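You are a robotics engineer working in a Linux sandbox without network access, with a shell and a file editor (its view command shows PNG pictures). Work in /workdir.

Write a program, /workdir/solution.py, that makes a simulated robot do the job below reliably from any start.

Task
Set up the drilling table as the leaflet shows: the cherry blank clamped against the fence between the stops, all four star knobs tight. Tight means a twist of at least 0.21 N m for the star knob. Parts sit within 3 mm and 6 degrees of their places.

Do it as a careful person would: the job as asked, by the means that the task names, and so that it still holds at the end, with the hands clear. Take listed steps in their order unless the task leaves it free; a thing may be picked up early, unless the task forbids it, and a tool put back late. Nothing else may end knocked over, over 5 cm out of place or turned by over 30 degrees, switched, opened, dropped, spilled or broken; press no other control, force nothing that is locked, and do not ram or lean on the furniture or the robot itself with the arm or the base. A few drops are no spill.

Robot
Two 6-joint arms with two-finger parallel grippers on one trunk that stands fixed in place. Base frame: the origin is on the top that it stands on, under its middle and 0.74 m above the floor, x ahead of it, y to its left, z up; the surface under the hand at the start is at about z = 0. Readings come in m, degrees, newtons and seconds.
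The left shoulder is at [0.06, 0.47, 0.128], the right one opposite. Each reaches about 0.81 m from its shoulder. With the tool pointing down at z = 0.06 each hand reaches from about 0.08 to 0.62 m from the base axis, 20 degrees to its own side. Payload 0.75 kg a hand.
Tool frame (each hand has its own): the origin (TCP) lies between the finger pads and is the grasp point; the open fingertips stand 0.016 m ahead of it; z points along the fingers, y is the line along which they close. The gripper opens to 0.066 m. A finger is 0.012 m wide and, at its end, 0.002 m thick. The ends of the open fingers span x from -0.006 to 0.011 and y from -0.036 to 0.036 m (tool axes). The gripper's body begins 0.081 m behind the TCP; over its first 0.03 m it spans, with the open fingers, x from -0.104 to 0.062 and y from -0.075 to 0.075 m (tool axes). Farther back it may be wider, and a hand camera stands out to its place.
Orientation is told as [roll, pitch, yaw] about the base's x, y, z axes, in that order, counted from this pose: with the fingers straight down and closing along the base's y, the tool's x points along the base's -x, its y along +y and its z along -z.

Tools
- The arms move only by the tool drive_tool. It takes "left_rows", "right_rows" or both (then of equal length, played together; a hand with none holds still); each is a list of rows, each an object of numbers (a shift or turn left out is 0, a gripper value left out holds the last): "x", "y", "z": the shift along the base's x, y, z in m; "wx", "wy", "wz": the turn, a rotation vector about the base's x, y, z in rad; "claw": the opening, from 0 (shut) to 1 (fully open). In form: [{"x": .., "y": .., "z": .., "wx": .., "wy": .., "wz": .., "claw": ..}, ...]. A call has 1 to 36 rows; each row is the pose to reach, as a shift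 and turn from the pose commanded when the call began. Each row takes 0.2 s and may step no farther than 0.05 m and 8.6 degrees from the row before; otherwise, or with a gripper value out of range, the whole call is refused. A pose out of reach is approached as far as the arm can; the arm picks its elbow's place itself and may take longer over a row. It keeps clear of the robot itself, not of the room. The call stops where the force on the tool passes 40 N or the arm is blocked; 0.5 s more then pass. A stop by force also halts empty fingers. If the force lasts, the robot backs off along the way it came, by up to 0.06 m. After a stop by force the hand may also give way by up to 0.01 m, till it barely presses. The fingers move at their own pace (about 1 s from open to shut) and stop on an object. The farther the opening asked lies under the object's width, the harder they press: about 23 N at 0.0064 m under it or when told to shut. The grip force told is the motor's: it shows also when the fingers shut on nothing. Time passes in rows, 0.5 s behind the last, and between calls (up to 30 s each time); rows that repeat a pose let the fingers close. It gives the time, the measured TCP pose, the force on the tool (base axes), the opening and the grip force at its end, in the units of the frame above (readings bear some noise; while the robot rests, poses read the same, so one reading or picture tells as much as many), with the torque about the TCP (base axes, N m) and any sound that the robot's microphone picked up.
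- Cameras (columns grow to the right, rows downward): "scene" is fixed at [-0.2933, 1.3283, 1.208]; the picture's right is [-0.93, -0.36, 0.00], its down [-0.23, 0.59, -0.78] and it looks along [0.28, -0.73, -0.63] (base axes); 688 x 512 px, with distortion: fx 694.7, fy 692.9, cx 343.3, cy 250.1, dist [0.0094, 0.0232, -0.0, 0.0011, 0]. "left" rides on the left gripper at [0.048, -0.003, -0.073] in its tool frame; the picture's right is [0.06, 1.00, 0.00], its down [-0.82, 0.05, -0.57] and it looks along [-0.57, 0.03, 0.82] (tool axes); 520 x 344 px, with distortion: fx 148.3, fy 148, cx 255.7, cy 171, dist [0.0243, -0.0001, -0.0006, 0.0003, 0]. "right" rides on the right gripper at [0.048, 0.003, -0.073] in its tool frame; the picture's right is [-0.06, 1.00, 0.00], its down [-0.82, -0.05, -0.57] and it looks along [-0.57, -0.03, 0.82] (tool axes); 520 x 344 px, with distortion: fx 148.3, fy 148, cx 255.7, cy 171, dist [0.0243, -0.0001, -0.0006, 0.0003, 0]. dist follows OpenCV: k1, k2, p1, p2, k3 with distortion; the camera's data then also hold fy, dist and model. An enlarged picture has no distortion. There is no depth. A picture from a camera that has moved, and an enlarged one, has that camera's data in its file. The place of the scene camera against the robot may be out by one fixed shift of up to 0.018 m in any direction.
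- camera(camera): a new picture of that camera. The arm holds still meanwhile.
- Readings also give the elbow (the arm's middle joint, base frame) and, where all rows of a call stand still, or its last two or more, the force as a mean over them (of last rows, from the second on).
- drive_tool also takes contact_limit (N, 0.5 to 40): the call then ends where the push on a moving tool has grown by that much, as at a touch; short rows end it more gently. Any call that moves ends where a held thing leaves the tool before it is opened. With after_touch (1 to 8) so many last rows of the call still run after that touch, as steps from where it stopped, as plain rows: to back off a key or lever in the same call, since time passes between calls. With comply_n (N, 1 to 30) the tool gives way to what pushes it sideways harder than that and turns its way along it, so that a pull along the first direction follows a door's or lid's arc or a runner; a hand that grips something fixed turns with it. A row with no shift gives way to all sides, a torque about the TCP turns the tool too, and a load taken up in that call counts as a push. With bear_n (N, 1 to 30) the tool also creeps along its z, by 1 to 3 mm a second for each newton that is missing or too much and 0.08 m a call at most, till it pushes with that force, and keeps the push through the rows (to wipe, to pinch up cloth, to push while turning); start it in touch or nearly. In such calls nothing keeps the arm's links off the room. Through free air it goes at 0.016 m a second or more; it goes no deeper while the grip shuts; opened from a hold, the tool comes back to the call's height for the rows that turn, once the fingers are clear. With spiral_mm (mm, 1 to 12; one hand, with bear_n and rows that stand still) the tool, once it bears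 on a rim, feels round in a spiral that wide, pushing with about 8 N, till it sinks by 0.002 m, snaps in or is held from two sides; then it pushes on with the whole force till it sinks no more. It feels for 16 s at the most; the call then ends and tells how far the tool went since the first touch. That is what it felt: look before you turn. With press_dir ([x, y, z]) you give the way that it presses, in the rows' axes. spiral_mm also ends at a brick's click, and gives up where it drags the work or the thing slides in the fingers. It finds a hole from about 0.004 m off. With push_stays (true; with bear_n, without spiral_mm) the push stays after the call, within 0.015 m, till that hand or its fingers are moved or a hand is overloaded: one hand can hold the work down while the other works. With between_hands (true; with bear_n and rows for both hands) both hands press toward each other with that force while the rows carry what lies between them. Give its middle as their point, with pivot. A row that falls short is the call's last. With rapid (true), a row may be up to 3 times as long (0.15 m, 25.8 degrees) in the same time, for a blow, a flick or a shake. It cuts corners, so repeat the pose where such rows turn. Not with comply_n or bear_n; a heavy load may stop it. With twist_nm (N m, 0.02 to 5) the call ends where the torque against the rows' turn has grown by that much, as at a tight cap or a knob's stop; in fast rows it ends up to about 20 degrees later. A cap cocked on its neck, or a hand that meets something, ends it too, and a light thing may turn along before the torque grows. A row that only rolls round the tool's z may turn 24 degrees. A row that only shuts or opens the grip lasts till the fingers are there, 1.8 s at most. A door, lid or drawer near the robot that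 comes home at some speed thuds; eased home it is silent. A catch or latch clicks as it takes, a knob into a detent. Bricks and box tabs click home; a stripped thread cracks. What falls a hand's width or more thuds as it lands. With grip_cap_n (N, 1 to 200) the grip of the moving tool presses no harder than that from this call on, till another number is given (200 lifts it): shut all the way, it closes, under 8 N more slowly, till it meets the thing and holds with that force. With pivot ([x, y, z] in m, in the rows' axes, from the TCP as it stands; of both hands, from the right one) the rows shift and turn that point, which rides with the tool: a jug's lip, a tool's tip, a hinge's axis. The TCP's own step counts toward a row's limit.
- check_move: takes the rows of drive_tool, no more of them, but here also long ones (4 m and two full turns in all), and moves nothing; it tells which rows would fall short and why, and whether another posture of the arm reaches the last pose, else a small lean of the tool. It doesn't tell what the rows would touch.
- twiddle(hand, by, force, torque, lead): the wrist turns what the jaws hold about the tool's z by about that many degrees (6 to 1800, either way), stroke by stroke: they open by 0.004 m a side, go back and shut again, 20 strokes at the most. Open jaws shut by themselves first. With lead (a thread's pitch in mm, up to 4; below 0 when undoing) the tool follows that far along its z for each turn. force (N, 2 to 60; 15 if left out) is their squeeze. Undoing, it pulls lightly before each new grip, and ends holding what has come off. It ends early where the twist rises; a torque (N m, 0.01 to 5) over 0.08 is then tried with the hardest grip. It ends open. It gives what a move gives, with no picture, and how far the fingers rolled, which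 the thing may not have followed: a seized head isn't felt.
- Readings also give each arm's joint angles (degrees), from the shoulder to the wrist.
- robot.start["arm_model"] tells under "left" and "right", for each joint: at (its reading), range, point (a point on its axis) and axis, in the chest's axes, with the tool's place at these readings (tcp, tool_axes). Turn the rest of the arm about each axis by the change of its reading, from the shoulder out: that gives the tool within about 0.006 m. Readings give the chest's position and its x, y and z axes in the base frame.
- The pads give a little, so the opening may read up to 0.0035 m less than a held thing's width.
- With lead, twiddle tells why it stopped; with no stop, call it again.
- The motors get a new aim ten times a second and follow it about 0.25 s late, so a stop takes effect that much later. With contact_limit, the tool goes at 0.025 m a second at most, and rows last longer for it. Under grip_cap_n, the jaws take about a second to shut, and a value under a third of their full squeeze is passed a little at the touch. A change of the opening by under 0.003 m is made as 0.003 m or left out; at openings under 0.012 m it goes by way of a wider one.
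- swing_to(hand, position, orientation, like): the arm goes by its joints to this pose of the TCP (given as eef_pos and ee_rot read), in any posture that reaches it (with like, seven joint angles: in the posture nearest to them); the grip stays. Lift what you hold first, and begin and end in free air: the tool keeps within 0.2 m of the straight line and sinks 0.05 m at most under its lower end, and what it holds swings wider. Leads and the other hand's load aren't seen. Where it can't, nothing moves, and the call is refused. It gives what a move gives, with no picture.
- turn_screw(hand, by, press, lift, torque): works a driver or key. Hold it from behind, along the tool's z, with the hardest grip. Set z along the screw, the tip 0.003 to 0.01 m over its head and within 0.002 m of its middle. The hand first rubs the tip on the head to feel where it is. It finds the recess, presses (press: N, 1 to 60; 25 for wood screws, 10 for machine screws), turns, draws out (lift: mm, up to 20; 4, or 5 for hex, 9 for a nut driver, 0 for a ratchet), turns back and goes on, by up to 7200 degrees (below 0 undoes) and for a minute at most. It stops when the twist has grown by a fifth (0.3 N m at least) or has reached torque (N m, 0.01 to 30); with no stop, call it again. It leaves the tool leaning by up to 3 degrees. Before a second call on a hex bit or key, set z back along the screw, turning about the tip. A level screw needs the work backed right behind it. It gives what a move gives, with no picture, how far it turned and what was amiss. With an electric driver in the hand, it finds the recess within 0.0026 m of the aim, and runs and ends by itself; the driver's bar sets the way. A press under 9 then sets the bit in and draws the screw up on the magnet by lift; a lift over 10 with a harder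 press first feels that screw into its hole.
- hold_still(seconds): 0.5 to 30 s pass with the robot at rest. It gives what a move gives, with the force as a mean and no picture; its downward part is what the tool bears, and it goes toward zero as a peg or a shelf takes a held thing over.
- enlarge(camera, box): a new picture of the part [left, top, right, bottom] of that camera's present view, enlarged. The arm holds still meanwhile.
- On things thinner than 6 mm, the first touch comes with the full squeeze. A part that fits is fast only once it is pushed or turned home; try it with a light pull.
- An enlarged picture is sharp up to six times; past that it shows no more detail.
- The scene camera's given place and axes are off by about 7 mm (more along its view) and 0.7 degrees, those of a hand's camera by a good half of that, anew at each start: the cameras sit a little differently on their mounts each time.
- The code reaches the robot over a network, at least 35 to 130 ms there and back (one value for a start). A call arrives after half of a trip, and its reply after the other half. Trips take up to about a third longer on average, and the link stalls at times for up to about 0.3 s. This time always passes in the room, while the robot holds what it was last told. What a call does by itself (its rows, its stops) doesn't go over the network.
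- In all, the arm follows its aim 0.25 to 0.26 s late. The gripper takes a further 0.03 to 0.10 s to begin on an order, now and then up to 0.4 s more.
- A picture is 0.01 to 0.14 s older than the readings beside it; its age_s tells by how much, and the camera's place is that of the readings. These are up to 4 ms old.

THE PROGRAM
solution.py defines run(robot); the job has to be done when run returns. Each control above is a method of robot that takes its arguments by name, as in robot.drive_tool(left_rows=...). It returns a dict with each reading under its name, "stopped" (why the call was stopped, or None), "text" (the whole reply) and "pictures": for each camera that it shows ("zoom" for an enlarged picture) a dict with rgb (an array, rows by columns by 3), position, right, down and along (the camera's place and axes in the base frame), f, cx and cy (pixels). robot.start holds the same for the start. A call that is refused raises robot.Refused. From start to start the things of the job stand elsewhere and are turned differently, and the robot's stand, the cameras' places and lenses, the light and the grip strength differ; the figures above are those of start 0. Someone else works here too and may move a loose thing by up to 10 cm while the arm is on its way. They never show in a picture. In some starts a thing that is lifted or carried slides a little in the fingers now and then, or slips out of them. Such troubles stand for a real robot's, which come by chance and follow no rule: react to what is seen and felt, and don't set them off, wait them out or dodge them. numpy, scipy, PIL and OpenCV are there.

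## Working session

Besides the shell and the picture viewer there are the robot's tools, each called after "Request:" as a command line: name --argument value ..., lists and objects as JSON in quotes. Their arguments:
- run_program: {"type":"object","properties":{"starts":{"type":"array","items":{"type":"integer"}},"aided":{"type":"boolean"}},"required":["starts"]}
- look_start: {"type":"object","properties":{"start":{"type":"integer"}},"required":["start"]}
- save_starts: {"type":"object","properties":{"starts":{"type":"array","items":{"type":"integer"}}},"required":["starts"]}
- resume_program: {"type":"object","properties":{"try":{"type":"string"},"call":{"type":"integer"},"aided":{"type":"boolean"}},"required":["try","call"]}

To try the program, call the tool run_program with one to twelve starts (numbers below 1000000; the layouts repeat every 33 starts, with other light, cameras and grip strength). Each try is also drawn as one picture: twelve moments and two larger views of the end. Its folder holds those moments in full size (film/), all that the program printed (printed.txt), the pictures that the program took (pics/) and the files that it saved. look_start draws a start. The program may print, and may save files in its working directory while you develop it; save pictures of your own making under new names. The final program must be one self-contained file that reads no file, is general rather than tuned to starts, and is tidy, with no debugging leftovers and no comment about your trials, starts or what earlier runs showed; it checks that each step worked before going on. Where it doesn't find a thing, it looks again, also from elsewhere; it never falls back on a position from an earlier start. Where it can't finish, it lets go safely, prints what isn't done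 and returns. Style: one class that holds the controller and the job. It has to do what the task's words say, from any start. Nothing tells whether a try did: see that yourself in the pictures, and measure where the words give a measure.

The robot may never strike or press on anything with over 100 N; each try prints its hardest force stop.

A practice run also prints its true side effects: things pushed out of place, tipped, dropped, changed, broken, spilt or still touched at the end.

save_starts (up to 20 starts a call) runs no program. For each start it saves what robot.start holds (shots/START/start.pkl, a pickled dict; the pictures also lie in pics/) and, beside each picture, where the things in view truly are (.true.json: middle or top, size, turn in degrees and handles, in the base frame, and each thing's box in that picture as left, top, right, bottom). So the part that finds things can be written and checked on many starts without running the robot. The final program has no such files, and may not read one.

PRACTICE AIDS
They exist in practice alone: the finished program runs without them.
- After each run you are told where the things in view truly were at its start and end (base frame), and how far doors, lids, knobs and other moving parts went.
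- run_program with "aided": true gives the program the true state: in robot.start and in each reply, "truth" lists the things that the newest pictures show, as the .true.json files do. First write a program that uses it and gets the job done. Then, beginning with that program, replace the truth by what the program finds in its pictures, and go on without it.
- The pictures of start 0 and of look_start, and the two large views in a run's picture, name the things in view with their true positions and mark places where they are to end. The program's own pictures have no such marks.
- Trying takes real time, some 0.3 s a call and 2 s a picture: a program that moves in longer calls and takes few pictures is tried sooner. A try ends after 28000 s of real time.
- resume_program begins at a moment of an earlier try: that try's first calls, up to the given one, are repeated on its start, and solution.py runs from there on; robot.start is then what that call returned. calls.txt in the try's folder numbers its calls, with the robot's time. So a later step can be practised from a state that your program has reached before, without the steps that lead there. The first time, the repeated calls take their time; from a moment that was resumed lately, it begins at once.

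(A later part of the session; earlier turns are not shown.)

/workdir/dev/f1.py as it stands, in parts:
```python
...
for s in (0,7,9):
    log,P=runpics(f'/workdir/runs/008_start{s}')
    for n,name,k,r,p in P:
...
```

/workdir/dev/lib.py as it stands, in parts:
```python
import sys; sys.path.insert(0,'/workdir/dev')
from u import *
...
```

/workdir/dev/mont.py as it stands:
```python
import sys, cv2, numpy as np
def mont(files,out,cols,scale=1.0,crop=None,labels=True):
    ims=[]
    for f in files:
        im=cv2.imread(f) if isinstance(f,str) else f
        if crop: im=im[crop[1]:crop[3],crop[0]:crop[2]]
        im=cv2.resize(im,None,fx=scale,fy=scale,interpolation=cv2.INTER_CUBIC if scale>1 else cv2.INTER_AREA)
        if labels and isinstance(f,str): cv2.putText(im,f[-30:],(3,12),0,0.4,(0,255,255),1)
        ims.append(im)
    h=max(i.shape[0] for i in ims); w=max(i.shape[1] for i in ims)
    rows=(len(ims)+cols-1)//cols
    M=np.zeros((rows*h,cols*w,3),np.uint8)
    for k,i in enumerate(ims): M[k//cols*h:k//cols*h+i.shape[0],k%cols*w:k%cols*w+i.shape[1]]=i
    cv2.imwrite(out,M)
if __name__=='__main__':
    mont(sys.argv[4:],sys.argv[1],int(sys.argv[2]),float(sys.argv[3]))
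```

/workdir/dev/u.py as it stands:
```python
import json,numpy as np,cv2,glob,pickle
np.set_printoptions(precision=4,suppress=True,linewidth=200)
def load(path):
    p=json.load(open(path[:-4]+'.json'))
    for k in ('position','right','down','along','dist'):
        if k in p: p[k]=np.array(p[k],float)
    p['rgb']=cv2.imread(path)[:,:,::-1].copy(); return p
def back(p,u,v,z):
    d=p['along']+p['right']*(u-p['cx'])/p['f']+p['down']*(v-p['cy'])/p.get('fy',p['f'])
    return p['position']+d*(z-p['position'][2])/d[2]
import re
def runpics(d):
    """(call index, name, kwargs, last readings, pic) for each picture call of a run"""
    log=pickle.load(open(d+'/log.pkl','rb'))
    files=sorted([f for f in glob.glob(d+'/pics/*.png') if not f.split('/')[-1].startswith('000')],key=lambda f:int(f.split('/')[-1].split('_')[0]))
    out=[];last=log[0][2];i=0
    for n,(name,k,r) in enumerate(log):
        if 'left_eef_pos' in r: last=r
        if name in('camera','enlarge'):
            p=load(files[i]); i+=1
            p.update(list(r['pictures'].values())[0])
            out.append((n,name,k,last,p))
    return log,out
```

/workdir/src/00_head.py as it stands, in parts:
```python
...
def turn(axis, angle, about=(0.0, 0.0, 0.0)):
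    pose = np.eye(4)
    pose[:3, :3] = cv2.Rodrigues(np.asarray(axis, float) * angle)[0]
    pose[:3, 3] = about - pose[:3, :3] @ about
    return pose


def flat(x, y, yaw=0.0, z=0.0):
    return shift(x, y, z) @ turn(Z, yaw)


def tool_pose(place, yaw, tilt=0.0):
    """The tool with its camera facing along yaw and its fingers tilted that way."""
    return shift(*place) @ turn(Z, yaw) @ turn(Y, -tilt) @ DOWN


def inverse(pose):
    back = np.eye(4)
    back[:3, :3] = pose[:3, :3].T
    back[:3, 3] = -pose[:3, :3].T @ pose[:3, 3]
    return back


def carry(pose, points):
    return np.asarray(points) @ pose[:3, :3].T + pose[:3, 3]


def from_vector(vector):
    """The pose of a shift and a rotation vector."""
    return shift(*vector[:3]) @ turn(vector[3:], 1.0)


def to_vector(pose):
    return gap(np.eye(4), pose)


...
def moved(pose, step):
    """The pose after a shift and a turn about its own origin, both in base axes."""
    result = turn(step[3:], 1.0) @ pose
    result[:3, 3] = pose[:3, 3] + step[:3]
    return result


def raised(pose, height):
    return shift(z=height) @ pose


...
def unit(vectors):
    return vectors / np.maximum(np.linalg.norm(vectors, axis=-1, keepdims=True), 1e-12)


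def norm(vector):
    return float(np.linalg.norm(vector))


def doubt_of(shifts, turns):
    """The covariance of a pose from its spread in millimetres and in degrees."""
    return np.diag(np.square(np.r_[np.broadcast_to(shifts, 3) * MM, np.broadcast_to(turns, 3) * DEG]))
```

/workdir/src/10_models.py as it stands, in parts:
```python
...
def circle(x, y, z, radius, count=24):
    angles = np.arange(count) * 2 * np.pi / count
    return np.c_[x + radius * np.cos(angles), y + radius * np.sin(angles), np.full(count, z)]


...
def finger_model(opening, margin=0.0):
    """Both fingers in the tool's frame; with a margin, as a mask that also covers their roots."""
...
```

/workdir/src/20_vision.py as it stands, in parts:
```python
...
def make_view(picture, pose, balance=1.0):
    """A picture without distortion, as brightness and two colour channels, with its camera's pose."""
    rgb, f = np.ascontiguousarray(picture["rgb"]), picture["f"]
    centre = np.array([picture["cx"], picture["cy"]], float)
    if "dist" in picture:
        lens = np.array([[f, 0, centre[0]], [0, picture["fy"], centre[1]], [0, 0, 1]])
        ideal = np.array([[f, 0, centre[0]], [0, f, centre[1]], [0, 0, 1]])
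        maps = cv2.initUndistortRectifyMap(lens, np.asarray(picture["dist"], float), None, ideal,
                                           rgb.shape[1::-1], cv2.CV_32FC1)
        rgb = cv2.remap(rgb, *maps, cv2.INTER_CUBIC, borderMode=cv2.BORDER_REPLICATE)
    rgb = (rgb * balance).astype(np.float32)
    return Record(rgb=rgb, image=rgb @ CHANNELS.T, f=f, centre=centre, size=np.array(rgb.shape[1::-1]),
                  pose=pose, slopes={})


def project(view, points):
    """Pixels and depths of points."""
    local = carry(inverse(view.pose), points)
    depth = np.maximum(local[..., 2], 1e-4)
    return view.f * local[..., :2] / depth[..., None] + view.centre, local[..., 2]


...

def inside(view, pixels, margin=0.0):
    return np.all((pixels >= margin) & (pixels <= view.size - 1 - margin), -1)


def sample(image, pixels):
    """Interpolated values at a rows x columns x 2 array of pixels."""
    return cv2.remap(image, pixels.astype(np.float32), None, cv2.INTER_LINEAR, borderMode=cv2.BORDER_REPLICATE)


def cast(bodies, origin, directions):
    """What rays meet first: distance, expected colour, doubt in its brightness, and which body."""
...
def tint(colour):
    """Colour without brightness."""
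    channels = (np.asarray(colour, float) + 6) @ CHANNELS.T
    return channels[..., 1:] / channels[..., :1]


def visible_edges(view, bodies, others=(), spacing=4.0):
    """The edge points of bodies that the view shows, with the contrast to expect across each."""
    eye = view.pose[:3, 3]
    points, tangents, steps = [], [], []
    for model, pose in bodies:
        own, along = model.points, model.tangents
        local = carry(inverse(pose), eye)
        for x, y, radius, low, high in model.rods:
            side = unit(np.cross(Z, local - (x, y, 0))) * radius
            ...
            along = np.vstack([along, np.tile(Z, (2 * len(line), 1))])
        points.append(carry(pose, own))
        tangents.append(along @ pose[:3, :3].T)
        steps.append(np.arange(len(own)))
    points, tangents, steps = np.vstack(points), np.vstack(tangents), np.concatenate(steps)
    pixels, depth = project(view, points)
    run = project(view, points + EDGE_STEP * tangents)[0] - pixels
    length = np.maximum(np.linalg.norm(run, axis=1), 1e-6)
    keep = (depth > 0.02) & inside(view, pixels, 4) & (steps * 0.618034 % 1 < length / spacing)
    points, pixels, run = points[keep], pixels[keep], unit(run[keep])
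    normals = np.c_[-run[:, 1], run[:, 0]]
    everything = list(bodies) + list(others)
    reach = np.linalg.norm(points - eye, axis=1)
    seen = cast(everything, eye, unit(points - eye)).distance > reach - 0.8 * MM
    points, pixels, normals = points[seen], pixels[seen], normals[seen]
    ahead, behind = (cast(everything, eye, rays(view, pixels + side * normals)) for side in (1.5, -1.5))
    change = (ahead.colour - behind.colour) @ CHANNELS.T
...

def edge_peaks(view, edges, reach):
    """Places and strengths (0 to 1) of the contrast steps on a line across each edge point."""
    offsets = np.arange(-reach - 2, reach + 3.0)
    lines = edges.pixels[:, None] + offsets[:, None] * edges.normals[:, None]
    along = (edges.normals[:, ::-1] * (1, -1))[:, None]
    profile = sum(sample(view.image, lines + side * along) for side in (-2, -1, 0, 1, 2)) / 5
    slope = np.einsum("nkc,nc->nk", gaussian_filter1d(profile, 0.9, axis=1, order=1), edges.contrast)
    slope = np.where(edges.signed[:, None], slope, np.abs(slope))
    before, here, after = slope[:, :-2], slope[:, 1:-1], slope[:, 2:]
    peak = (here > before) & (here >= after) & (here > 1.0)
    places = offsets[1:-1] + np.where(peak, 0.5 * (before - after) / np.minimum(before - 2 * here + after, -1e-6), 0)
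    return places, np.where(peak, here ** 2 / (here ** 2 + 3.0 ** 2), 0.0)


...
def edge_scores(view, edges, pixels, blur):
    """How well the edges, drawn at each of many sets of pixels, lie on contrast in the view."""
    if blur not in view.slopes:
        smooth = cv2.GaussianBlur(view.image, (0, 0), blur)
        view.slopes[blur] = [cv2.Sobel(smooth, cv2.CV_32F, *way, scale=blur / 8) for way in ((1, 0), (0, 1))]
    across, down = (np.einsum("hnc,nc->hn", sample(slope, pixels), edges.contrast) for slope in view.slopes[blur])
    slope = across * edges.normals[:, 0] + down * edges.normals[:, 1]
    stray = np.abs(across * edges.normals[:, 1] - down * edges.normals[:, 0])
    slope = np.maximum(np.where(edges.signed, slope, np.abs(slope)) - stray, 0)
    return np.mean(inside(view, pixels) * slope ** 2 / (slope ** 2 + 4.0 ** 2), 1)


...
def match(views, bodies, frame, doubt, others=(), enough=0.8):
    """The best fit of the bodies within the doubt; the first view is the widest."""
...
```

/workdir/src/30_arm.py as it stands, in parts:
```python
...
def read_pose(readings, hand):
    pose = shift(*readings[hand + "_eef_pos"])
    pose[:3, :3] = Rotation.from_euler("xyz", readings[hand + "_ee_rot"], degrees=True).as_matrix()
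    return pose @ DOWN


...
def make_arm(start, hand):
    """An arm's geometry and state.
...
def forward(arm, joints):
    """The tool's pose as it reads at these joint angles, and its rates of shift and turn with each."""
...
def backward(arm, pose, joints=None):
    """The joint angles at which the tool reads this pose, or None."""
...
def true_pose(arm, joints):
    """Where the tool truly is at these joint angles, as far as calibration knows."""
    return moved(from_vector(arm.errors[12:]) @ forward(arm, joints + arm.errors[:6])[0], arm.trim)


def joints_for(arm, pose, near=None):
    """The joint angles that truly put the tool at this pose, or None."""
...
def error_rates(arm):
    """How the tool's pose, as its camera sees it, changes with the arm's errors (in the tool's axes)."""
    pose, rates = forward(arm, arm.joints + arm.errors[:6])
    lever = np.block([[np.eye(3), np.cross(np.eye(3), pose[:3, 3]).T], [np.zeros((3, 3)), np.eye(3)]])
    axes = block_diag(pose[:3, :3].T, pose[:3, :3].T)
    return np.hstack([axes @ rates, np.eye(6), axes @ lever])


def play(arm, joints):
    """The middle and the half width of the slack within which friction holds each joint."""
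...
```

View /workdir/v/m1.png

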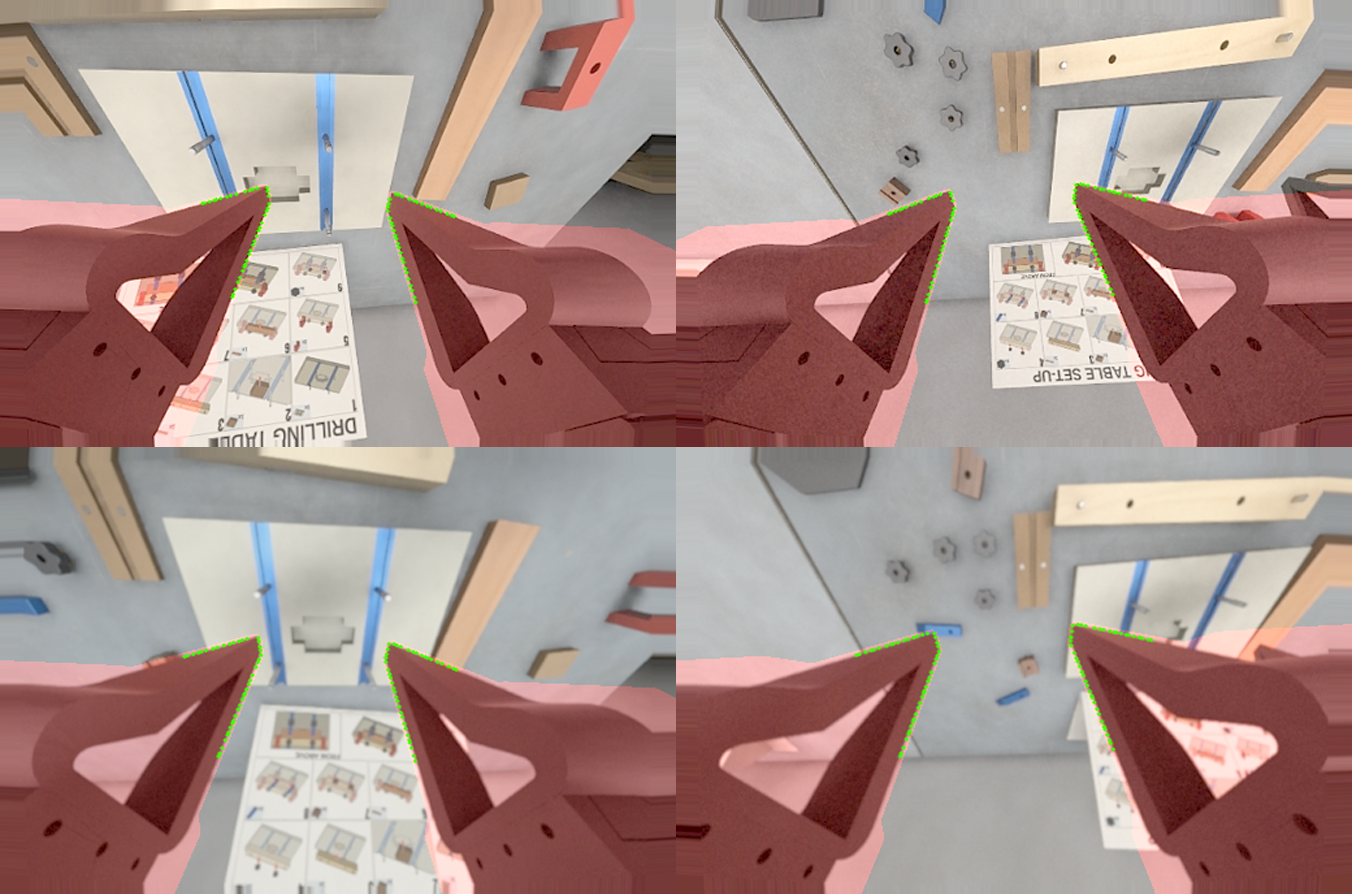

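```bash
cd /workdir; python3 - <<'EOF'
s=open('src/20_vision.py').read()
s=s.replace("""    centre = np.array([picture["cx"], picture["cy"]], float)
""","""    centre, valid = np.array([picture["cx"], picture["cy"]], float), np.ones(rgb.shape[:2], np.uint8)
""")
s=s.replace("""        rgb = cv2.remap(rgb, *maps, cv2.INTER_CUBIC, borderMode=cv2.BORDER_REPLICATE)
""","""        rgb = cv2.remap(rgb, *maps, cv2.INTER_CUBIC, borderMode=cv2.BORDER_REPLICATE)
        valid = cv2.remap(valid, *maps, cv2.INTER_NEAREST)
""")
s=s.replace("""                  pose=pose, slopes={})""","""                  valid=cv2.erode(valid, np.ones((9, 9), np.uint8), borderValue=0) > 0, pose=pose, slopes={})""")
s=s.replace("""def inside(view, pixels, margin=0.0):
    return np.all((pixels >= margin) & (pixels <= view.size - 1 - margin), -1)
""","""def inside(view, pixels):
    index = np.clip(pixels, 0, view.size - 1).astype(int)
    return view.valid[index[..., 1], index[..., 0]]
""").replace("inside(view, pixels, 4)","inside(view, pixels)")
open('src/20_vision.py','w').write(s)
EOF
cat > src/25_spot.py <<'EOF'


# ---------------------------------------------------------------- finding things on the bench

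CELL = 2.5 * MM


def seen_from_above(view, height, masks):
    """The view redrawn on a level plane: the cells' places, their colours, and which of them it shows."""
    eye = view.pose[:3, 3]
    steps = np.arange(-160, 161) * CELL
    places = np.stack(np.meshgrid(eye[0] + steps, eye[1] + steps, [height], indexing="ij"), -1)[:, :, 0]
    pixels, depth = project(view, places)
    coarse = places[::4, ::4] - eye
    hidden = cast(masks, eye, unit(coarse).reshape(-1, 3)).owner.reshape(coarse.shape[:2]) >= 0
    hidden = cv2.resize(hidden.astype(np.float32), places.shape[:2]) > 0
    steep = np.linalg.norm(places - eye, axis=2) < 1.75 * (eye[2] - height)
    return places, sample(view.rgb, pixels), (depth > 0) & inside(view, pixels) & steep & ~hidden


def likeness(model, colours, shown):
    """How much each cell looks like the model's top, from 0 to 1."""
    tints = tint(colours)
    if model is not KNOB:
        own = tint(model.colour[:3])
        return np.exp(-0.5 * np.sum((tints - own) ** 2, -1) / (0.05 + 0.25 * norm(own)) ** 2)
    grey = np.exp(-0.5 * np.sum(tints ** 2, -1) / 0.15 ** 2)
    light = np.clip(colours.mean(2), 1, 255)
    around = cv2.medianBlur(np.where(shown & (grey > 0.7), light, np.median(light[shown])).astype(np.uint8), 41)
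    return grey * np.clip(np.log(np.maximum(around, 1) / light) / 0.35, 0, 1)


def footprint(model, yaw):
    """The cells under the model's top, and those of a band around it."""
    reach = int((norm(model.middle[:2]) + model.radius) / CELL) + 8
    steps = np.arange(-reach, reach + 1) * CELL / MM
    x, y = np.moveaxis(np.stack(np.meshgrid(steps, steps, indexing="ij"), -1) @ turn(Z, yaw)[:2, :2], -1, 0)
    if model is KNOB:
        outside = np.hypot(x, y) - 18
    else:
        outside = np.min([np.max([xs[0] - x, x - xs[1], ys[0] - y, y - ys[1]], 0) for xs, ys in model.patches], 0)
    return [(mask / mask.sum()).astype(np.float32) for mask in (outside < 0, (outside > 4) & (outside < 14))]


def spot(view, model, masks, keep=4):
    """Where patches of the model's colour and outline lie in the view, as (score, pose) pairs."""
    places, colours, shown = seen_from_above(view, model.top * MM, masks)
    if not shown.any():
        return []
    like = (likeness(model, colours, shown) * shown).astype(np.float32)
    period = 2 * np.pi / max(model.symmetry, 2)
    yaws = [0.0] if model is KNOB else np.arange(0, period, min(15 * DEG, 14 * MM / model.radius))
    scores = []
    for yaw in yaws:
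        top, band = footprint(model, yaw)
        known = cv2.filter2D(shown.astype(np.float32), -1, band, borderType=cv2.BORDER_CONSTANT)
        scores.append(cv2.filter2D(like, -1, top - band, borderType=cv2.BORDER_CONSTANT) - 0.6 * (1 - known))
    scores, best = np.max(scores, 0), np.argmax(scores, 0)
    found = []
    while len(found) < keep and scores.max() > 0.25:
        cell = np.unravel_index(scores.argmax(), scores.shape)
        found.append((float(scores[cell]), flat(*places[cell][:2], yaws[best[cell]])))
        scores[np.linalg.norm(places - places[cell], axis=2) < max(30 * MM, 0.8 * model.radius)] = 0
    return found


def turned_round(model, pose):
    """The poses that share this one's outline but differ in their edges."""
    if model is KNOB:
        return [pose @ turn(Z, yaw * DEG) for yaw in (0, 15, 30, 45)]
    return [pose, pose @ turn(Z, np.pi, model.middle)] if model.symmetry == 1 else [pose]
EOF
cat > src/40_job.py <<'EOF'


# ---------------------------------------------------------------- the job

class DrillingTableJob:
    """Drives both arms, keeps track of the parts and works through the leaflet."""

    def __init__(self, robot):
        self.robot = robot
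        self.readings = robot.start
        self.arms = [make_arm(robot.start, hand) for hand in ("left", "right")]
        self.table = None
        self.parts = []
        for arm in self.arms:
            self.update(arm)
            arm.slack = play(arm, arm.joints)[0]

    # ------------------------------------------------------------ moving

    def update(self, arm):
        rough = np.radians(self.readings[arm.name + "_joint angles"])[MOVING]
        exact = backward(arm, read_pose(self.readings, arm.name), rough)
        arm.joints = rough if exact is None else exact
        arm.opening = self.readings[arm.name + "_grip_width"]

    def pose(self, arm):
        return true_pose(arm, arm.joints)

    def send(self, arm, steps, opening=None, **options):
        """Plays rows, given as shifts and turns; tells whether they all ran."""
        rows = [dict(zip(("x", "y", "z", "wx", "wy", "wz"), map(float, step))) for step in steps]
        if opening is not None:
            for row in rows:
                row["claw"] = float(np.clip(opening / FULL_OPENING, 0, 1))
        self.readings = self.robot.drive_tool(**{arm.name + "_rows": rows}, **options)
        for each in self.arms:
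            self.update(each)
        return not self.readings["stopped"] and not any("out of reach" in key for key in self.readings)

    def drive(self, arm, path, touching=False, stride=0.035, **options):
        """Leads the joints through a list of angles, each commanded ahead by what its friction holds back."""
        commands, anchor, ways = [arm.joints + arm.slack], arm.joints, np.zeros(6)
        for joints in path:
            middle, half = play(arm, joints)
            moving = np.abs(joints - anchor) > 0.06 * DEG
            ways, anchor = np.where(moving, np.sign(joints - anchor), ways), np.where(moving, joints, anchor)
            command = joints + middle + ways * half
            step = gap(forward(arm, commands[-1])[0], forward(arm, command)[0])
            count = int(max(norm(step[:3]) / stride, norm(step[3:]) / (7 * DEG))) + 1
            commands += list(np.linspace(commands[-1], command, count + 1)[1:])
        poses = [forward(arm, command)[0] for command in commands]
        for first in range(0, len(poses) - 1, 36):
            if not self.send(arm, [gap(poses[first], pose) for pose in poses[first + 1:first + 37]], **options):
                arm.slack = play(arm, arm.joints)[0]
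                return False
        arm.slack = commands[-1] - arm.joints
        if not touching:
            arm.slack = middle + np.where(ways, ways * half, np.clip(arm.slack - middle, -half, half))
        return True

    def straight(self, arm, goal, stride=0.012, **options):
        """Moves the tool along a straight line."""
        start, path = self.pose(arm), [arm.joints]
        step = gap(start, goal)
        for share in np.linspace(0, 1, int(max(norm(step[:3]) / stride, norm(step[3:]) / (6 * DEG))) + 2)[1:]:
            path.append(joints_for(arm, moved(start, share * step), path[-1]))
            if path[-1] is None:
                return False
        return self.drive(arm, path[1:], **options)

    def travel(self, arm, goal, floor=0.14, **options):
        """Goes to a pose by the joints, with the tool no lower than floor on the way."""
        arm.trim = np.zeros(6)
        end = joints_for(arm, goal)
        if end is None:
            return False
        start = self.pose(arm)
        count = int(max(norm(gap(start, goal)[:3]) / 0.025, np.abs(end - arm.joints).max() / (5 * DEG))) + 2
        path = []
        for joints in np.linspace(arm.joints, end, count):
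            pose = true_pose(arm, joints)
            higher = joints_for(arm, raised(pose, floor - pose[2, 3]), joints) if pose[2, 3] < floor else None
            path.append(joints if higher is None else higher)
        return self.drive(arm, path[int(start[2, 3] >= floor):] + [end], **options)

    def park(self, arm):
        return self.travel(arm, tool_pose((0.27, 0.42 * arm.side, 0.24), 0.0))

    # ------------------------------------------------------------ looking

    def eye(self, arm):
        return self.pose(arm) @ from_vector(arm.errors[6:12]) @ arm.mount

    def picture(self, arm):
        return make_view(self.robot.camera(camera=arm.name)["pictures"][arm.name], self.eye(arm), arm.balance)

    def close_up(self, arm, view, points):
        """An enlarged view of these points."""
        pixels = np.clip(project(view, points)[0], 0, view.size)
        half = view.size * np.clip(np.max(np.ptp(pixels, axis=0) / view.size) * 0.62, 0.1, 0.4)
        middle = np.clip((pixels.min(0) + pixels.max(0)) / 2, half, view.size - half)
        reply = self.robot.enlarge(camera=arm.name, box=[int(side) for side in np.r_[middle - half, middle + half]])
        return make_view(reply["pictures"]["zoom"], view.pose, arm.balance)

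    def masks(self, arm):
        return [(finger_model(arm.opening, 1.5), self.pose(arm))]

    def bodies(self, arm, without=None):
        """All that is known to lie in this arm's view."""
        bodies = self.masks(arm) + [(part.model, part.pose) for part in self.parts if part is not without]
        return bodies + ([(TABLE, self.table)] if without is not TABLE else [])

    # ------------------------------------------------------------ calibrating

    def find_fingers(self, arm):
        """Learns where the camera sits from where it sees the fingers."""
        tool, fingers = self.pose(arm), finger_model(arm.opening)
        wide = self.picture(arm)
        views = [wide, self.close_up(arm, wide, carry(tool, fingers.points))]
        fit = match(views, [(fingers, tool)], tool, doubt_of(4.5, 0.3), enough=1.0)
        if fit.share > 0.6:
            arm.mount = inverse(tool) @ inverse(fit.move) @ tool @ arm.mount
        return fit.share > 0.6

    def whiten(self, arm, view):
        """Learns the camera's colour cast from the grey bench."""
        _, colours, shown = seen_from_above(view, 0.0, self.masks(arm))
        colours = colours[shown]
        tints = tint(colours)
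        counts, reds, greens = np.histogram2d(*tints.T, bins=41, range=[(-0.3, 0.3)] * 2,
                                              weights=colours.mean(1) < np.percentile(colours.mean(1), 70))
        red, green = np.unravel_index(cv2.GaussianBlur(counts, (0, 0), 1.5).argmax(), counts.shape)
        bench = np.median(colours[np.linalg.norm(tints - (reds[red], greens[green]), axis=1) < 0.05], 0)
        arm.balance = arm.balance * bench.mean() / bench

    def learn(self, arm, fit):
        """Corrects the arm's errors by a fit of the table, and trims away what they leave unexplained."""
        before = true_pose(arm, arm.joints) @ from_vector(arm.errors[6:12])
        seen = inverse(fit.move) @ before
        arm.trim = np.zeros(6)
        noise = fit.doubt + doubt_of(0.5, 0.12)
        start = arm.errors
        for _ in range(3):
            rates = error_rates(arm)
            miss = to_vector(inverse(self.pose(arm) @ from_vector(arm.errors[6:12])) @ seen) + rates @ (arm.errors - start)
            gain = arm.doubt @ rates.T @ np.linalg.inv(rates @ arm.doubt @ rates.T + noise)
            arm.errors = start + gain @ miss
        arm.doubt = arm.doubt - gain @ rates @ arm.doubt
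        arm.doubt = (arm.doubt + arm.doubt.T) / 2
        arm.trim = gap(self.pose(arm), seen @ inverse(from_vector(arm.errors[6:12])))

    def sight_table(self, arm, views):
        """Places the hand, and with it the views, by the table's edges; tells whether that worked."""
        rates = error_rates(arm)
        doubt = 4 * rates @ arm.doubt @ rates.T + doubt_of(1.2, 0.3)
        fit = match(views, [(TABLE, self.table)], self.pose(arm), doubt, self.bodies(arm, TABLE))
        if fit.share < 0.6 or fit.count < 60:
            return False
        self.learn(arm, fit)
        for view in views:
            view.pose = self.eye(arm)
        return True

    def find_table(self, arm):
        """The arm's first sight of the table, which may be anywhere ahead of the robot."""
        for x, y in ((0.32, 0.12), (0.25, 0.2), (0.38, 0.2), (0.22, 0.05)):
            if not self.travel(arm, tool_pose((x, y * arm.side, 0.23), -arm.side * 25 * DEG, 10 * DEG), 0.2):
                continue
            self.whiten(arm, self.picture(arm))
            view, masks = self.picture(arm), self.masks(arm)
            fits = [(match([view], [(TABLE, pose)], raised(pose, TOP * MM), doubt_of(10, (4, 4, 3)), masks, 1.0), pose)
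                    for _, spotted in spot(view, TABLE, masks, 2) for pose in turned_round(TABLE, spotted)]
            fit, pose = max(fits, key=lambda pair: pair[0].share, default=(None, None))
            if fit and fit.share > 0.65:
                if self.table is None:
                    self.table = pose
                move = fit.move @ pose @ inverse(self.table)
                self.learn(arm, Record(move=move, doubt=doubt_of(1, 0.3)))
                return True
        return False

    def calibrate(self, arm):
        """Looks at the table from all round, so that the arm's errors can be told apart."""
        outward = self.table[:2, 3] - arm.shoulder[:2]
        bearing = np.arctan2(outward[1], outward[0])
        sightings = 0
        for back, aside, height, yaw, tilt, roll in ((0.14, 0.0, 0.17, 0, 0, 0), (0.11, 0.07, 0.16, -70, 0, 10),
                                                     (0.12, 0.02, 0.15, -130, -12, 0), (0.20, 0.0, 0.14, 0, 28, -12),
                                                     (0.11, -0.07, 0.16, 70, 0, -10), (0.12, -0.02, 0.15, 130, -12, 0),
                                                     (0.08, 0.0, 0.14, 0, 15, 12)):
            place = carry(flat(*arm.shoulder[:2], bearing), (min(norm(outward) - back, 0.5), aside, height))
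            if self.travel(arm, tool_pose(place, bearing + yaw * DEG, tilt * DEG) @ turn(X, roll * DEG)):
                sightings += self.sight_table(arm, [self.picture(arm)])
        return sightings >= 3

    def survey_views(self, arm):
        """Pictures of the arm's side of the bench, from above."""
        views = []
        for bearing, reach, yaw in ((85, 0.42, 0), (50, 0.40, 0), (85, 0.24, 0), (45, 0.22, 0), (0, 0.22, 0), (15, 0.42, 0),
                                    (-12, 0.46, 0)):
            bearing *= -arm.side * DEG
            place = carry(flat(*arm.shoulder[:2], bearing), (reach, 0, 0.2))
            if self.travel(arm, tool_pose(place, bearing + yaw * DEG, 12 * DEG)):
                view = self.picture(arm)
                view.masks = self.masks(arm)
                views.append(view)
        return views
EOF
cat > dev/harness.py <<'EOF'


# ---- development harness
import pickle, time, traceback
class Spy:
    def __init__(s, robot):
        s.robot=robot; s.Refused=robot.Refused; s.start=robot.start; s.log=[('start',{},s.strip(robot.start))]; s.notes=[]
    def strip(s,r):
        r=dict(r); r['pictures']={k:{a:b for a,b in v.items() if a!='rgb'} for k,v in r.get('pictures',{}).items()}; return r
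    def __getattr__(s,name):
        f=getattr(s.robot,name)
        def g(**k):
            try: r=f(**k)
            except s.Refused as e:
                s.log.append((name,k,{'refused':str(e)})); raise
            s.log.append((name,k,s.strip(r))); return r
        return g
    def save(s): pickle.dump(s.log,open('log.pkl','wb'))
def state(job):
    return {k:v for k,v in vars(job).items() if k!='robot'}
def run(robot):
    spy=Spy(robot); t=time.process_time()
    try: experiment(spy)
    except Exception: traceback.print_exc()
    finally: spy.save(); print('cpu %.0f'%(time.process_time()-t))
EOF
cat > dev/x1.py <<'EOF'
def experiment(robot):
    job=DrillingTableJob(robot); out={}
    job.park(job.arms[1])
    for arm in job.arms:
        a=job.find_fingers(arm); b=job.find_table(arm); c=job.calibrate(arm)
        print(arm.name,a,b,c,(arm.errors/np.r_[[DEG]*6,[MM]*3,[DEG]*3,[MM]*3,[DEG]*3]).round(1).tolist())
        out[arm.name]=[dict(rgb=v.rgb.astype(np.float16),f=v.f,centre=v.centre,valid=v.valid,pose=v.pose,tool=v.masks[0][1]) for v in job.survey_views(arm)]
        job.park(arm)
    out['table']=job.table; out['base']=[a.errors[12:] for a in job.arms]
    pickle.dump(out,open('survey.pkl','wb'))
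EOF
cat > mk.sh <<'EOF'
#!/bin/sh
cd /workdir; if [ -n "$1" ]; then cat src/*.py dev/harness.py dev/$1.py > solution.py; else cat src/*.py > solution.py; fi; python3 -m py_compile solution.py
EOF
chmod +x mk.sh; ./mk.sh x1
```

```text
(no output)
```

Request:
run_program --starts '[0,5,17]' --aided true

```text
start 0: the program ran to its end; ended at 126 s after 76 calls; force stops 0; side effects: none; picture: runs/011_start0/film.png
truly, at the start (base frame, m): drilling table middle [0.395, 0.06, 0.044], turned -90.0 degrees; backer insert middle [0.453, 0.463, 0.009], turned -73.0 degrees; maple fence middle [0.224, 0.021, 0.029], turned -87.0 degrees; cherry rail blank middle [0.338, 0.324, 0.01], turned -5.0 degrees; stop block middle [0.535, 0.332, 0.029], turned 1.0 degrees; walnut riser middle [0.413, -0.427, 0.015], turned -55.0 degrees; hold-down arm middle [0.067, -0.151, 0.008], turned 15.0 degrees; stop block middle [0.276, 0.416, 0.029], turned 102.0 degrees; walnut riser middle [0.121, -0.045, 0.015], turned 125.0 degrees; hold-down arm middle [0.134, -0.254, 0.008], turned -128.0 degrees; star knob middle [0.22, -0.263, 0.011], turned -108.0 degrees; star knob middle [0.202, -0.335, 0.011], turned -85.0 degrees; star knob middle [0.288, -0.281, 0.011], turned -71.0 degrees; star knob middle [0.346, -0.376, 0.011], turned -5.0 degrees; drilling table leaflet middle [0.67, -0.041, 0.133], turned -87.0 degrees
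truly, at the end (base frame, m): drilling table middle [0.395, 0.06, 0.044], turned -90.0 degrees; backer insert middle [0.453, 0.463, 0.009], turned -73.0 degrees; maple fence middle [0.224, 0.021, 0.029], turned -87.0 degrees; cherry rail blank middle [0.338, 0.324, 0.01], turned -5.0 degrees; stop block middle [0.535, 0.332, 0.029], turned 1.0 degrees; walnut riser middle [0.413, -0.427, 0.015], turned -55.0 degrees; hold-down arm middle [0.067, -0.151, 0.008], turned 15.0 degrees; stop block middle [0.276, 0.416, 0.029], turned 102.0 degrees; walnut riser middle [0.121, -0.045, 0.015], turned 125.0 degrees; hold-down arm middle [0.134, -0.254, 0.008], turned -128.0 degrees; star knob middle [0.22, -0.263, 0.011], turned -108.0 degrees; star knob middle [0.202, -0.335, 0.011], turned -85.0 degrees; star knob middle [0.288, -0.281, 0.011], turned -71.0 degrees; star knob middle [0.346, -0.376, 0.011], turned -5.0 degrees
left True True True [0.0, 0.1, 0.5, -4.9, 1.7, -1.4, 0.3, 0.2, -0.0, -0.1, -0.1, 0.0, -16.9, -47.8, -2.0, 0.2, -0.4, 2.1]
right True False True [1.0, 0.4, -0.1, -1.1, -2.7, -0.8, 0.3, 0.2, 0.0, -0.1, 0.0, -0.0, -15.2, -45.1, -0.8, -0.1, -0.3, 2.9]
cpu 5

start 5: the program ran to its end; ended at 126 s after 78 calls; force stops 0; side effects: none; picture: runs/011_start5/film.png
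truly, at the start (base frame, m): drilling table middle [0.395, 0.06, 0.044], turned -90.0 degrees; backer insert middle [0.677, 0.281, 0.009], turned -153.0 degrees; maple fence middle [0.191, 0.065, 0.029], turned 102.0 degrees; cherry rail blank middle [0.281, 0.301, 0.01], turned 3.0 degrees; stop block middle [0.371, 0.476, 0.029], turned -125.0 degrees; walnut riser middle [0.321, -0.3, 0.015], turned -151.0 degrees; hold-down arm middle [0.438, -0.176, 0.008], turned -96.0 degrees; stop block middle [0.221, 0.404, 0.029], turned 149.0 degrees; walnut riser middle [0.188, -0.181, 0.015], turned 137.0 degrees; hold-down arm middle [0.423, -0.312, 0.008], turned -55.0 degrees; star knob middle [0.23, -0.256, 0.011], turned -86.0 degrees; star knob middle [0.174, -0.31, 0.011], turned 174.0 degrees; star knob middle [0.372, -0.231, 0.011], turned -61.0 degrees; star knob middle [0.339, -0.379, 0.011], turned -4.0 degrees; drilling table leaflet middle [0.681, -0.025, 0.133], turned -80.0 degrees
truly, at the end (base frame, m): drilling table middle [0.395, 0.06, 0.044], turned -90.0 degrees; backer insert middle [0.677, 0.281, 0.009], turned -153.0 degrees; maple fence middle [0.191, 0.065, 0.029], turned 102.0 degrees; cherry rail blank middle [0.281, 0.301, 0.01], turned 3.0 degrees; walnut riser middle [0.321, -0.3, 0.015], turned -151.0 degrees; hold-down arm middle [0.438, -0.176, 0.008], turned -96.0 degrees; stop block middle [0.221, 0.404, 0.029], turned 149.0 degrees; walnut riser middle [0.188, -0.181, 0.015], turned 137.0 degrees; hold-down arm middle [0.423, -0.312, 0.008], turned -55.0 degrees; star knob middle [0.23, -0.256, 0.011], turned -86.0 degrees; star knob middle [0.174, -0.31, 0.011], turned 174.0 degrees; star knob middle [0.372, -0.231,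 0.011], turned -61.0 degrees; star knob middle [0.339, -0.379, 0.011], turned -4.0 degrees
left True True True [0.9, 0.6, -1.2, -3.7, -1.5, 1.0, 0.3, 0.2, -0.1, -0.0, -0.0, -0.0, -27.4, 8.5, -1.9, -0.1, -0.1, -0.4]
right True False True [0.0, -0.3, 0.1, 1.6, 1.7, -0.0, 0.6, 0.4, -0.1, 0.0, 0.2, -0.0, -3.5, 8.6, 1.2, 0.1, 0.3, -0.3]
cpu 5

start 17: the program ran to its end; ended at 125 s after 78 calls; force stops 0; side effects: none; picture: runs/011_start17/film.png
truly, at the start (base frame, m): drilling table middle [0.395, 0.06, 0.044], turned -90.0 degrees; backer insert middle [0.23, 0.519, 0.009], turned -35.0 degrees; maple fence middle [0.195, 0.06, 0.029], turned -88.0 degrees; cherry rail blank middle [0.281, 0.324, 0.01], turned 15.0 degrees; stop block middle [0.502, 0.335, 0.029], turned 133.0 degrees; walnut riser middle [0.421, -0.181, 0.015], turned -109.0 degrees; hold-down arm middle [0.108, -0.188, 0.008], turned -100.0 degrees; stop block middle [0.354, 0.514, 0.029], turned -164.0 degrees; walnut riser middle [0.32, -0.18, 0.022], turned -90.0 degrees; hold-down arm middle [0.41, -0.309, 0.008], turned 89.0 degrees; star knob middle [0.191, -0.3, 0.011], turned -84.0 degrees; star knob middle [0.12, -0.355, 0.011], turned 65.0 degrees; star knob middle [0.254, -0.227, 0.011], turned -67.0 degrees; star knob middle [0.229, -0.355, 0.011], turned -11.0 degrees; drilling table leaflet middle [0.69, 0.063, 0.133], turned -82.0 degrees
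truly, at the end (base frame, m): drilling table middle [0.395, 0.06, 0.044], turned -90.0 degrees; backer insert middle [0.23, 0.519, 0.009], turned -35.0 degrees; maple fence middle [0.195, 0.06, 0.029], turned -88.0 degrees; cherry rail blank middle [0.281, 0.324, 0.01], turned 15.0 degrees; stop block middle [0.502, 0.335, 0.029], turned 133.0 degrees; walnut riser middle [0.421, -0.181, 0.015], turned -109.0 degrees; hold-down arm middle [0.108, -0.188, 0.008], turned -100.0 degrees; stop block middle [0.354, 0.514, 0.029], turned -164.0 degrees; walnut riser middle [0.32, -0.18, 0.022], turned -90.0 degrees; hold-down arm middle [0.41, -0.309, 0.008], turned 89.0 degrees; star knob middle [0.191, -0.3, 0.011], turned -84.0 degrees; star knob middle [0.12, -0.355, 0.011], turned 65.0 degrees; star knob middle [0.254, -0.227, 0.011], turned -67.0 degrees; star knob middle [0.229, -0.355, 0.011], turned -11.0 degrees
left True True True [0.1, -0.0, 0.0, -3.3, 0.1, -2.4, 0.4, 0.2, -0.1, 0.1, 0.0, 0.1, -20.4, -32.3, 0.1, 0.0, 0.0, 3.0]
right True False True [0.8, -0.2, 0.8, -1.3, 0.3, -1.9, 0.3, 0.2, -0.0, -0.1, -0.3, -0.0, -6.2, -27.9, 0.5, -0.1, -0.2, 3.6]
cpu 5
```

```bash
cd /workdir; cat > dev/replay.py <<'EOF'
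import sys,glob,os; sys.path.insert(0,'/workdir/dev')
from u import *
from mont import mont
import time
class End(Exception): pass
class Replay:
    class Refused(Exception): pass
    def __init__(s,d,quiet=False):
        s.d=d; s.log=pickle.load(open(d+'/log.pkl','rb')); s.i=0; s.quiet=quiet
        fs=sorted([f for f in glob.glob(d+'/pics/*.png')],key=lambda f:int(f.split('/')[-1].split('_')[0]))
        s.start=s.log[0][2]; s.files={}; rest=[f for f in fs if not f.split('/')[-1].startswith('000')]
        for c in s.start['pictures']:
            if os.path.exists(f'{d}/pics/000_{c}.png'): s.start['pictures'][c]['rgb']=cv2.imread(f'{d}/pics/000_{c}.png')[:,:,::-1].copy()
        need=[n for n,(name,k,r) in enumerate(s.log) if n and r.get('pictures')]
        s.files=dict(zip(need[::-1],rest[::-1])) if len(rest)>=len(need) else dict(zip(need,rest))
    def __getattr__(s,name):
        def g(**k):
            s.i+=1
            if s.i>=len(s.log): raise End('log ended')
            n,kk,r=s.log[s.i]
            if n!=name: raise End(f'diverged at {s.i}: {name} vs {n}')
            if 'refused' in r: raise s.Refused(r['refused'])
            if s.i in s.files:
                r=dict(r); c=list(r['pictures'])[0]; r['pictures']={c:dict(r['pictures'][c],rgb=cv2.imread(s.files[s.i])[:,:,::-1].copy())}
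            return r
        return g
def load_run(d,current=False):
    """namespace of the run's own program (or of the current one)"""
    ns={}; f='/workdir/solution.py' if current else d+'/solution.py'
    exec(compile(open(f).read(),f,'exec'),ns); return ns
def drawer(ns):
    def draw(view,bodies=(),others=(),scale=1,gamma=0.7,im=None,text=None):
        if im is None: im=cv2.resize((255*np.clip(view.rgb[:,:,::-1]/255,0,1)**gamma).astype(np.uint8),None,fx=scale,fy=scale,interpolation=cv2.INTER_CUBIC)
        if bodies:
            e=ns['visible_edges'](view,bodies,others)
            if len(e.points):
                pl,st=ns['edge_peaks'](view,e,3); v=(st*np.exp(-.5*(pl/.8)**2)).max(1)
                for p,x in zip(e.pixels,v): cv2.circle(im,tuple(int(round(a*16)) for a in (p+.5)*scale-.5),14,(0,255,0) if x>.3 else (0,0,255),-1,cv2.LINE_AA,4)
        if text: cv2.putText(im,text,(3,14),0,0.5,(0,255,255),1)
        return im
    return draw
def matches(d,lo=0,hi=10**9,names=None,current=False,verbose=True):
    """replays a run and draws every match() between calls lo and hi"""
    ns=load_run(d,current); R=Replay(d); draw=drawer(ns); m0=ns['match']; ims=[]
    def match(views,bodies,frame,doubt,others=(),*a,**k):
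        if R.i>hi: raise End('hi')
        f=m0(views,bodies,frame,doubt,others,*a,**k); nm=getattr(bodies[0][0],'name','fingers')
        if R.i>=lo and (names is None or any(n in nm for n in names)):
            mv=ns['to_vector'](ns['inverse'](frame)@f.move@frame)/([1e-3]*3+[np.pi/180]*3)
            t=f'{R.i} {nm} {f.share:.2f} n{f.count}'
            if verbose: print(t,mv.round(1).tolist())
            for v in views: ims.append(draw(v,[(m,f.move@p) for m,p in bodies],others,text=t))
        return f
    ns['match']=match
    try: ns['experiment'](R) if 'experiment' in ns else ns['run'](R)
    except End as e: print(e)
    return ims
if __name__=='__main__':
    os.chdir('/tmp')
    ims=matches('/workdir/runs/'+sys.argv[1],int(sys.argv[2]),int(sys.argv[3]),sys.argv[4].split(',') if len(sys.argv)>4 else None)
    if ims: mont(ims[:16],'/workdir/v/m1.png',3 if len(ims)<10 else 4,1.0 if len(ims)<10 else 0.85)
EOF
python3 dev/replay.py 011_start0 0 55
```

```text
3 fingers 0.96 n213 [-5.8, -1.7, 4.9, 0.3, 0.1, 0.1]
6 drilling table 0.94 n321 [1.9, 1.8, 3.2, -4.9, 3.7, -1.0]
6 drilling table 0.70 n333 [-2.0, -1.7, 3.4, 4.9, -3.6, -1.0]
8 drilling table 0.92 n266 [-0.1, 1.3, -0.1, -0.2, 0.5, 0.1]
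10 drilling table 0.95 n261 [-0.6, 0.5, 0.4, 0.1, 0.3, 0.0]
12 drilling table 0.96 n418 [-0.5, -0.6, -0.3, -0.3, -0.0, -0.1]
14 drilling table 0.91 n227 [-0.7, 0.9, -0.6, 0.2, 0.1, -0.0]
16 drilling table 0.94 n260 [-0.0, -0.0, -0.2, -0.1, -0.2, -0.0]
18 drilling table 0.96 n312 [0.1, 0.2, 0.1, 0.0, 0.0, 0.0]
20 drilling table 0.91 n355 [0.1, -0.6, 0.2, 0.1, 0.1, -0.0]
left True True True [0.0, 0.1, 0.5, -4.9, 1.7, -1.4, 0.3, 0.2, -0.0, -0.1, -0.1, 0.0, -16.9, -47.8, -2.0, 0.2, -0.4, 2.1]
37 fingers 0.96 n216 [-3.4, 1.4, 4.6, 0.2, 0.1, -0.4]
51 drilling table 0.92 n266 [-21.7, -2.5, -1.1, -1.2, 2.5, 4.9]
53 drilling table 0.96 n304 [-0.4, -0.2, -0.1, -0.0, 0.1, -0.1]
55 drilling table 0.92 n223 [0.6, 1.7, 0.8, 0.5, 0.0, -0.1]
hi
```

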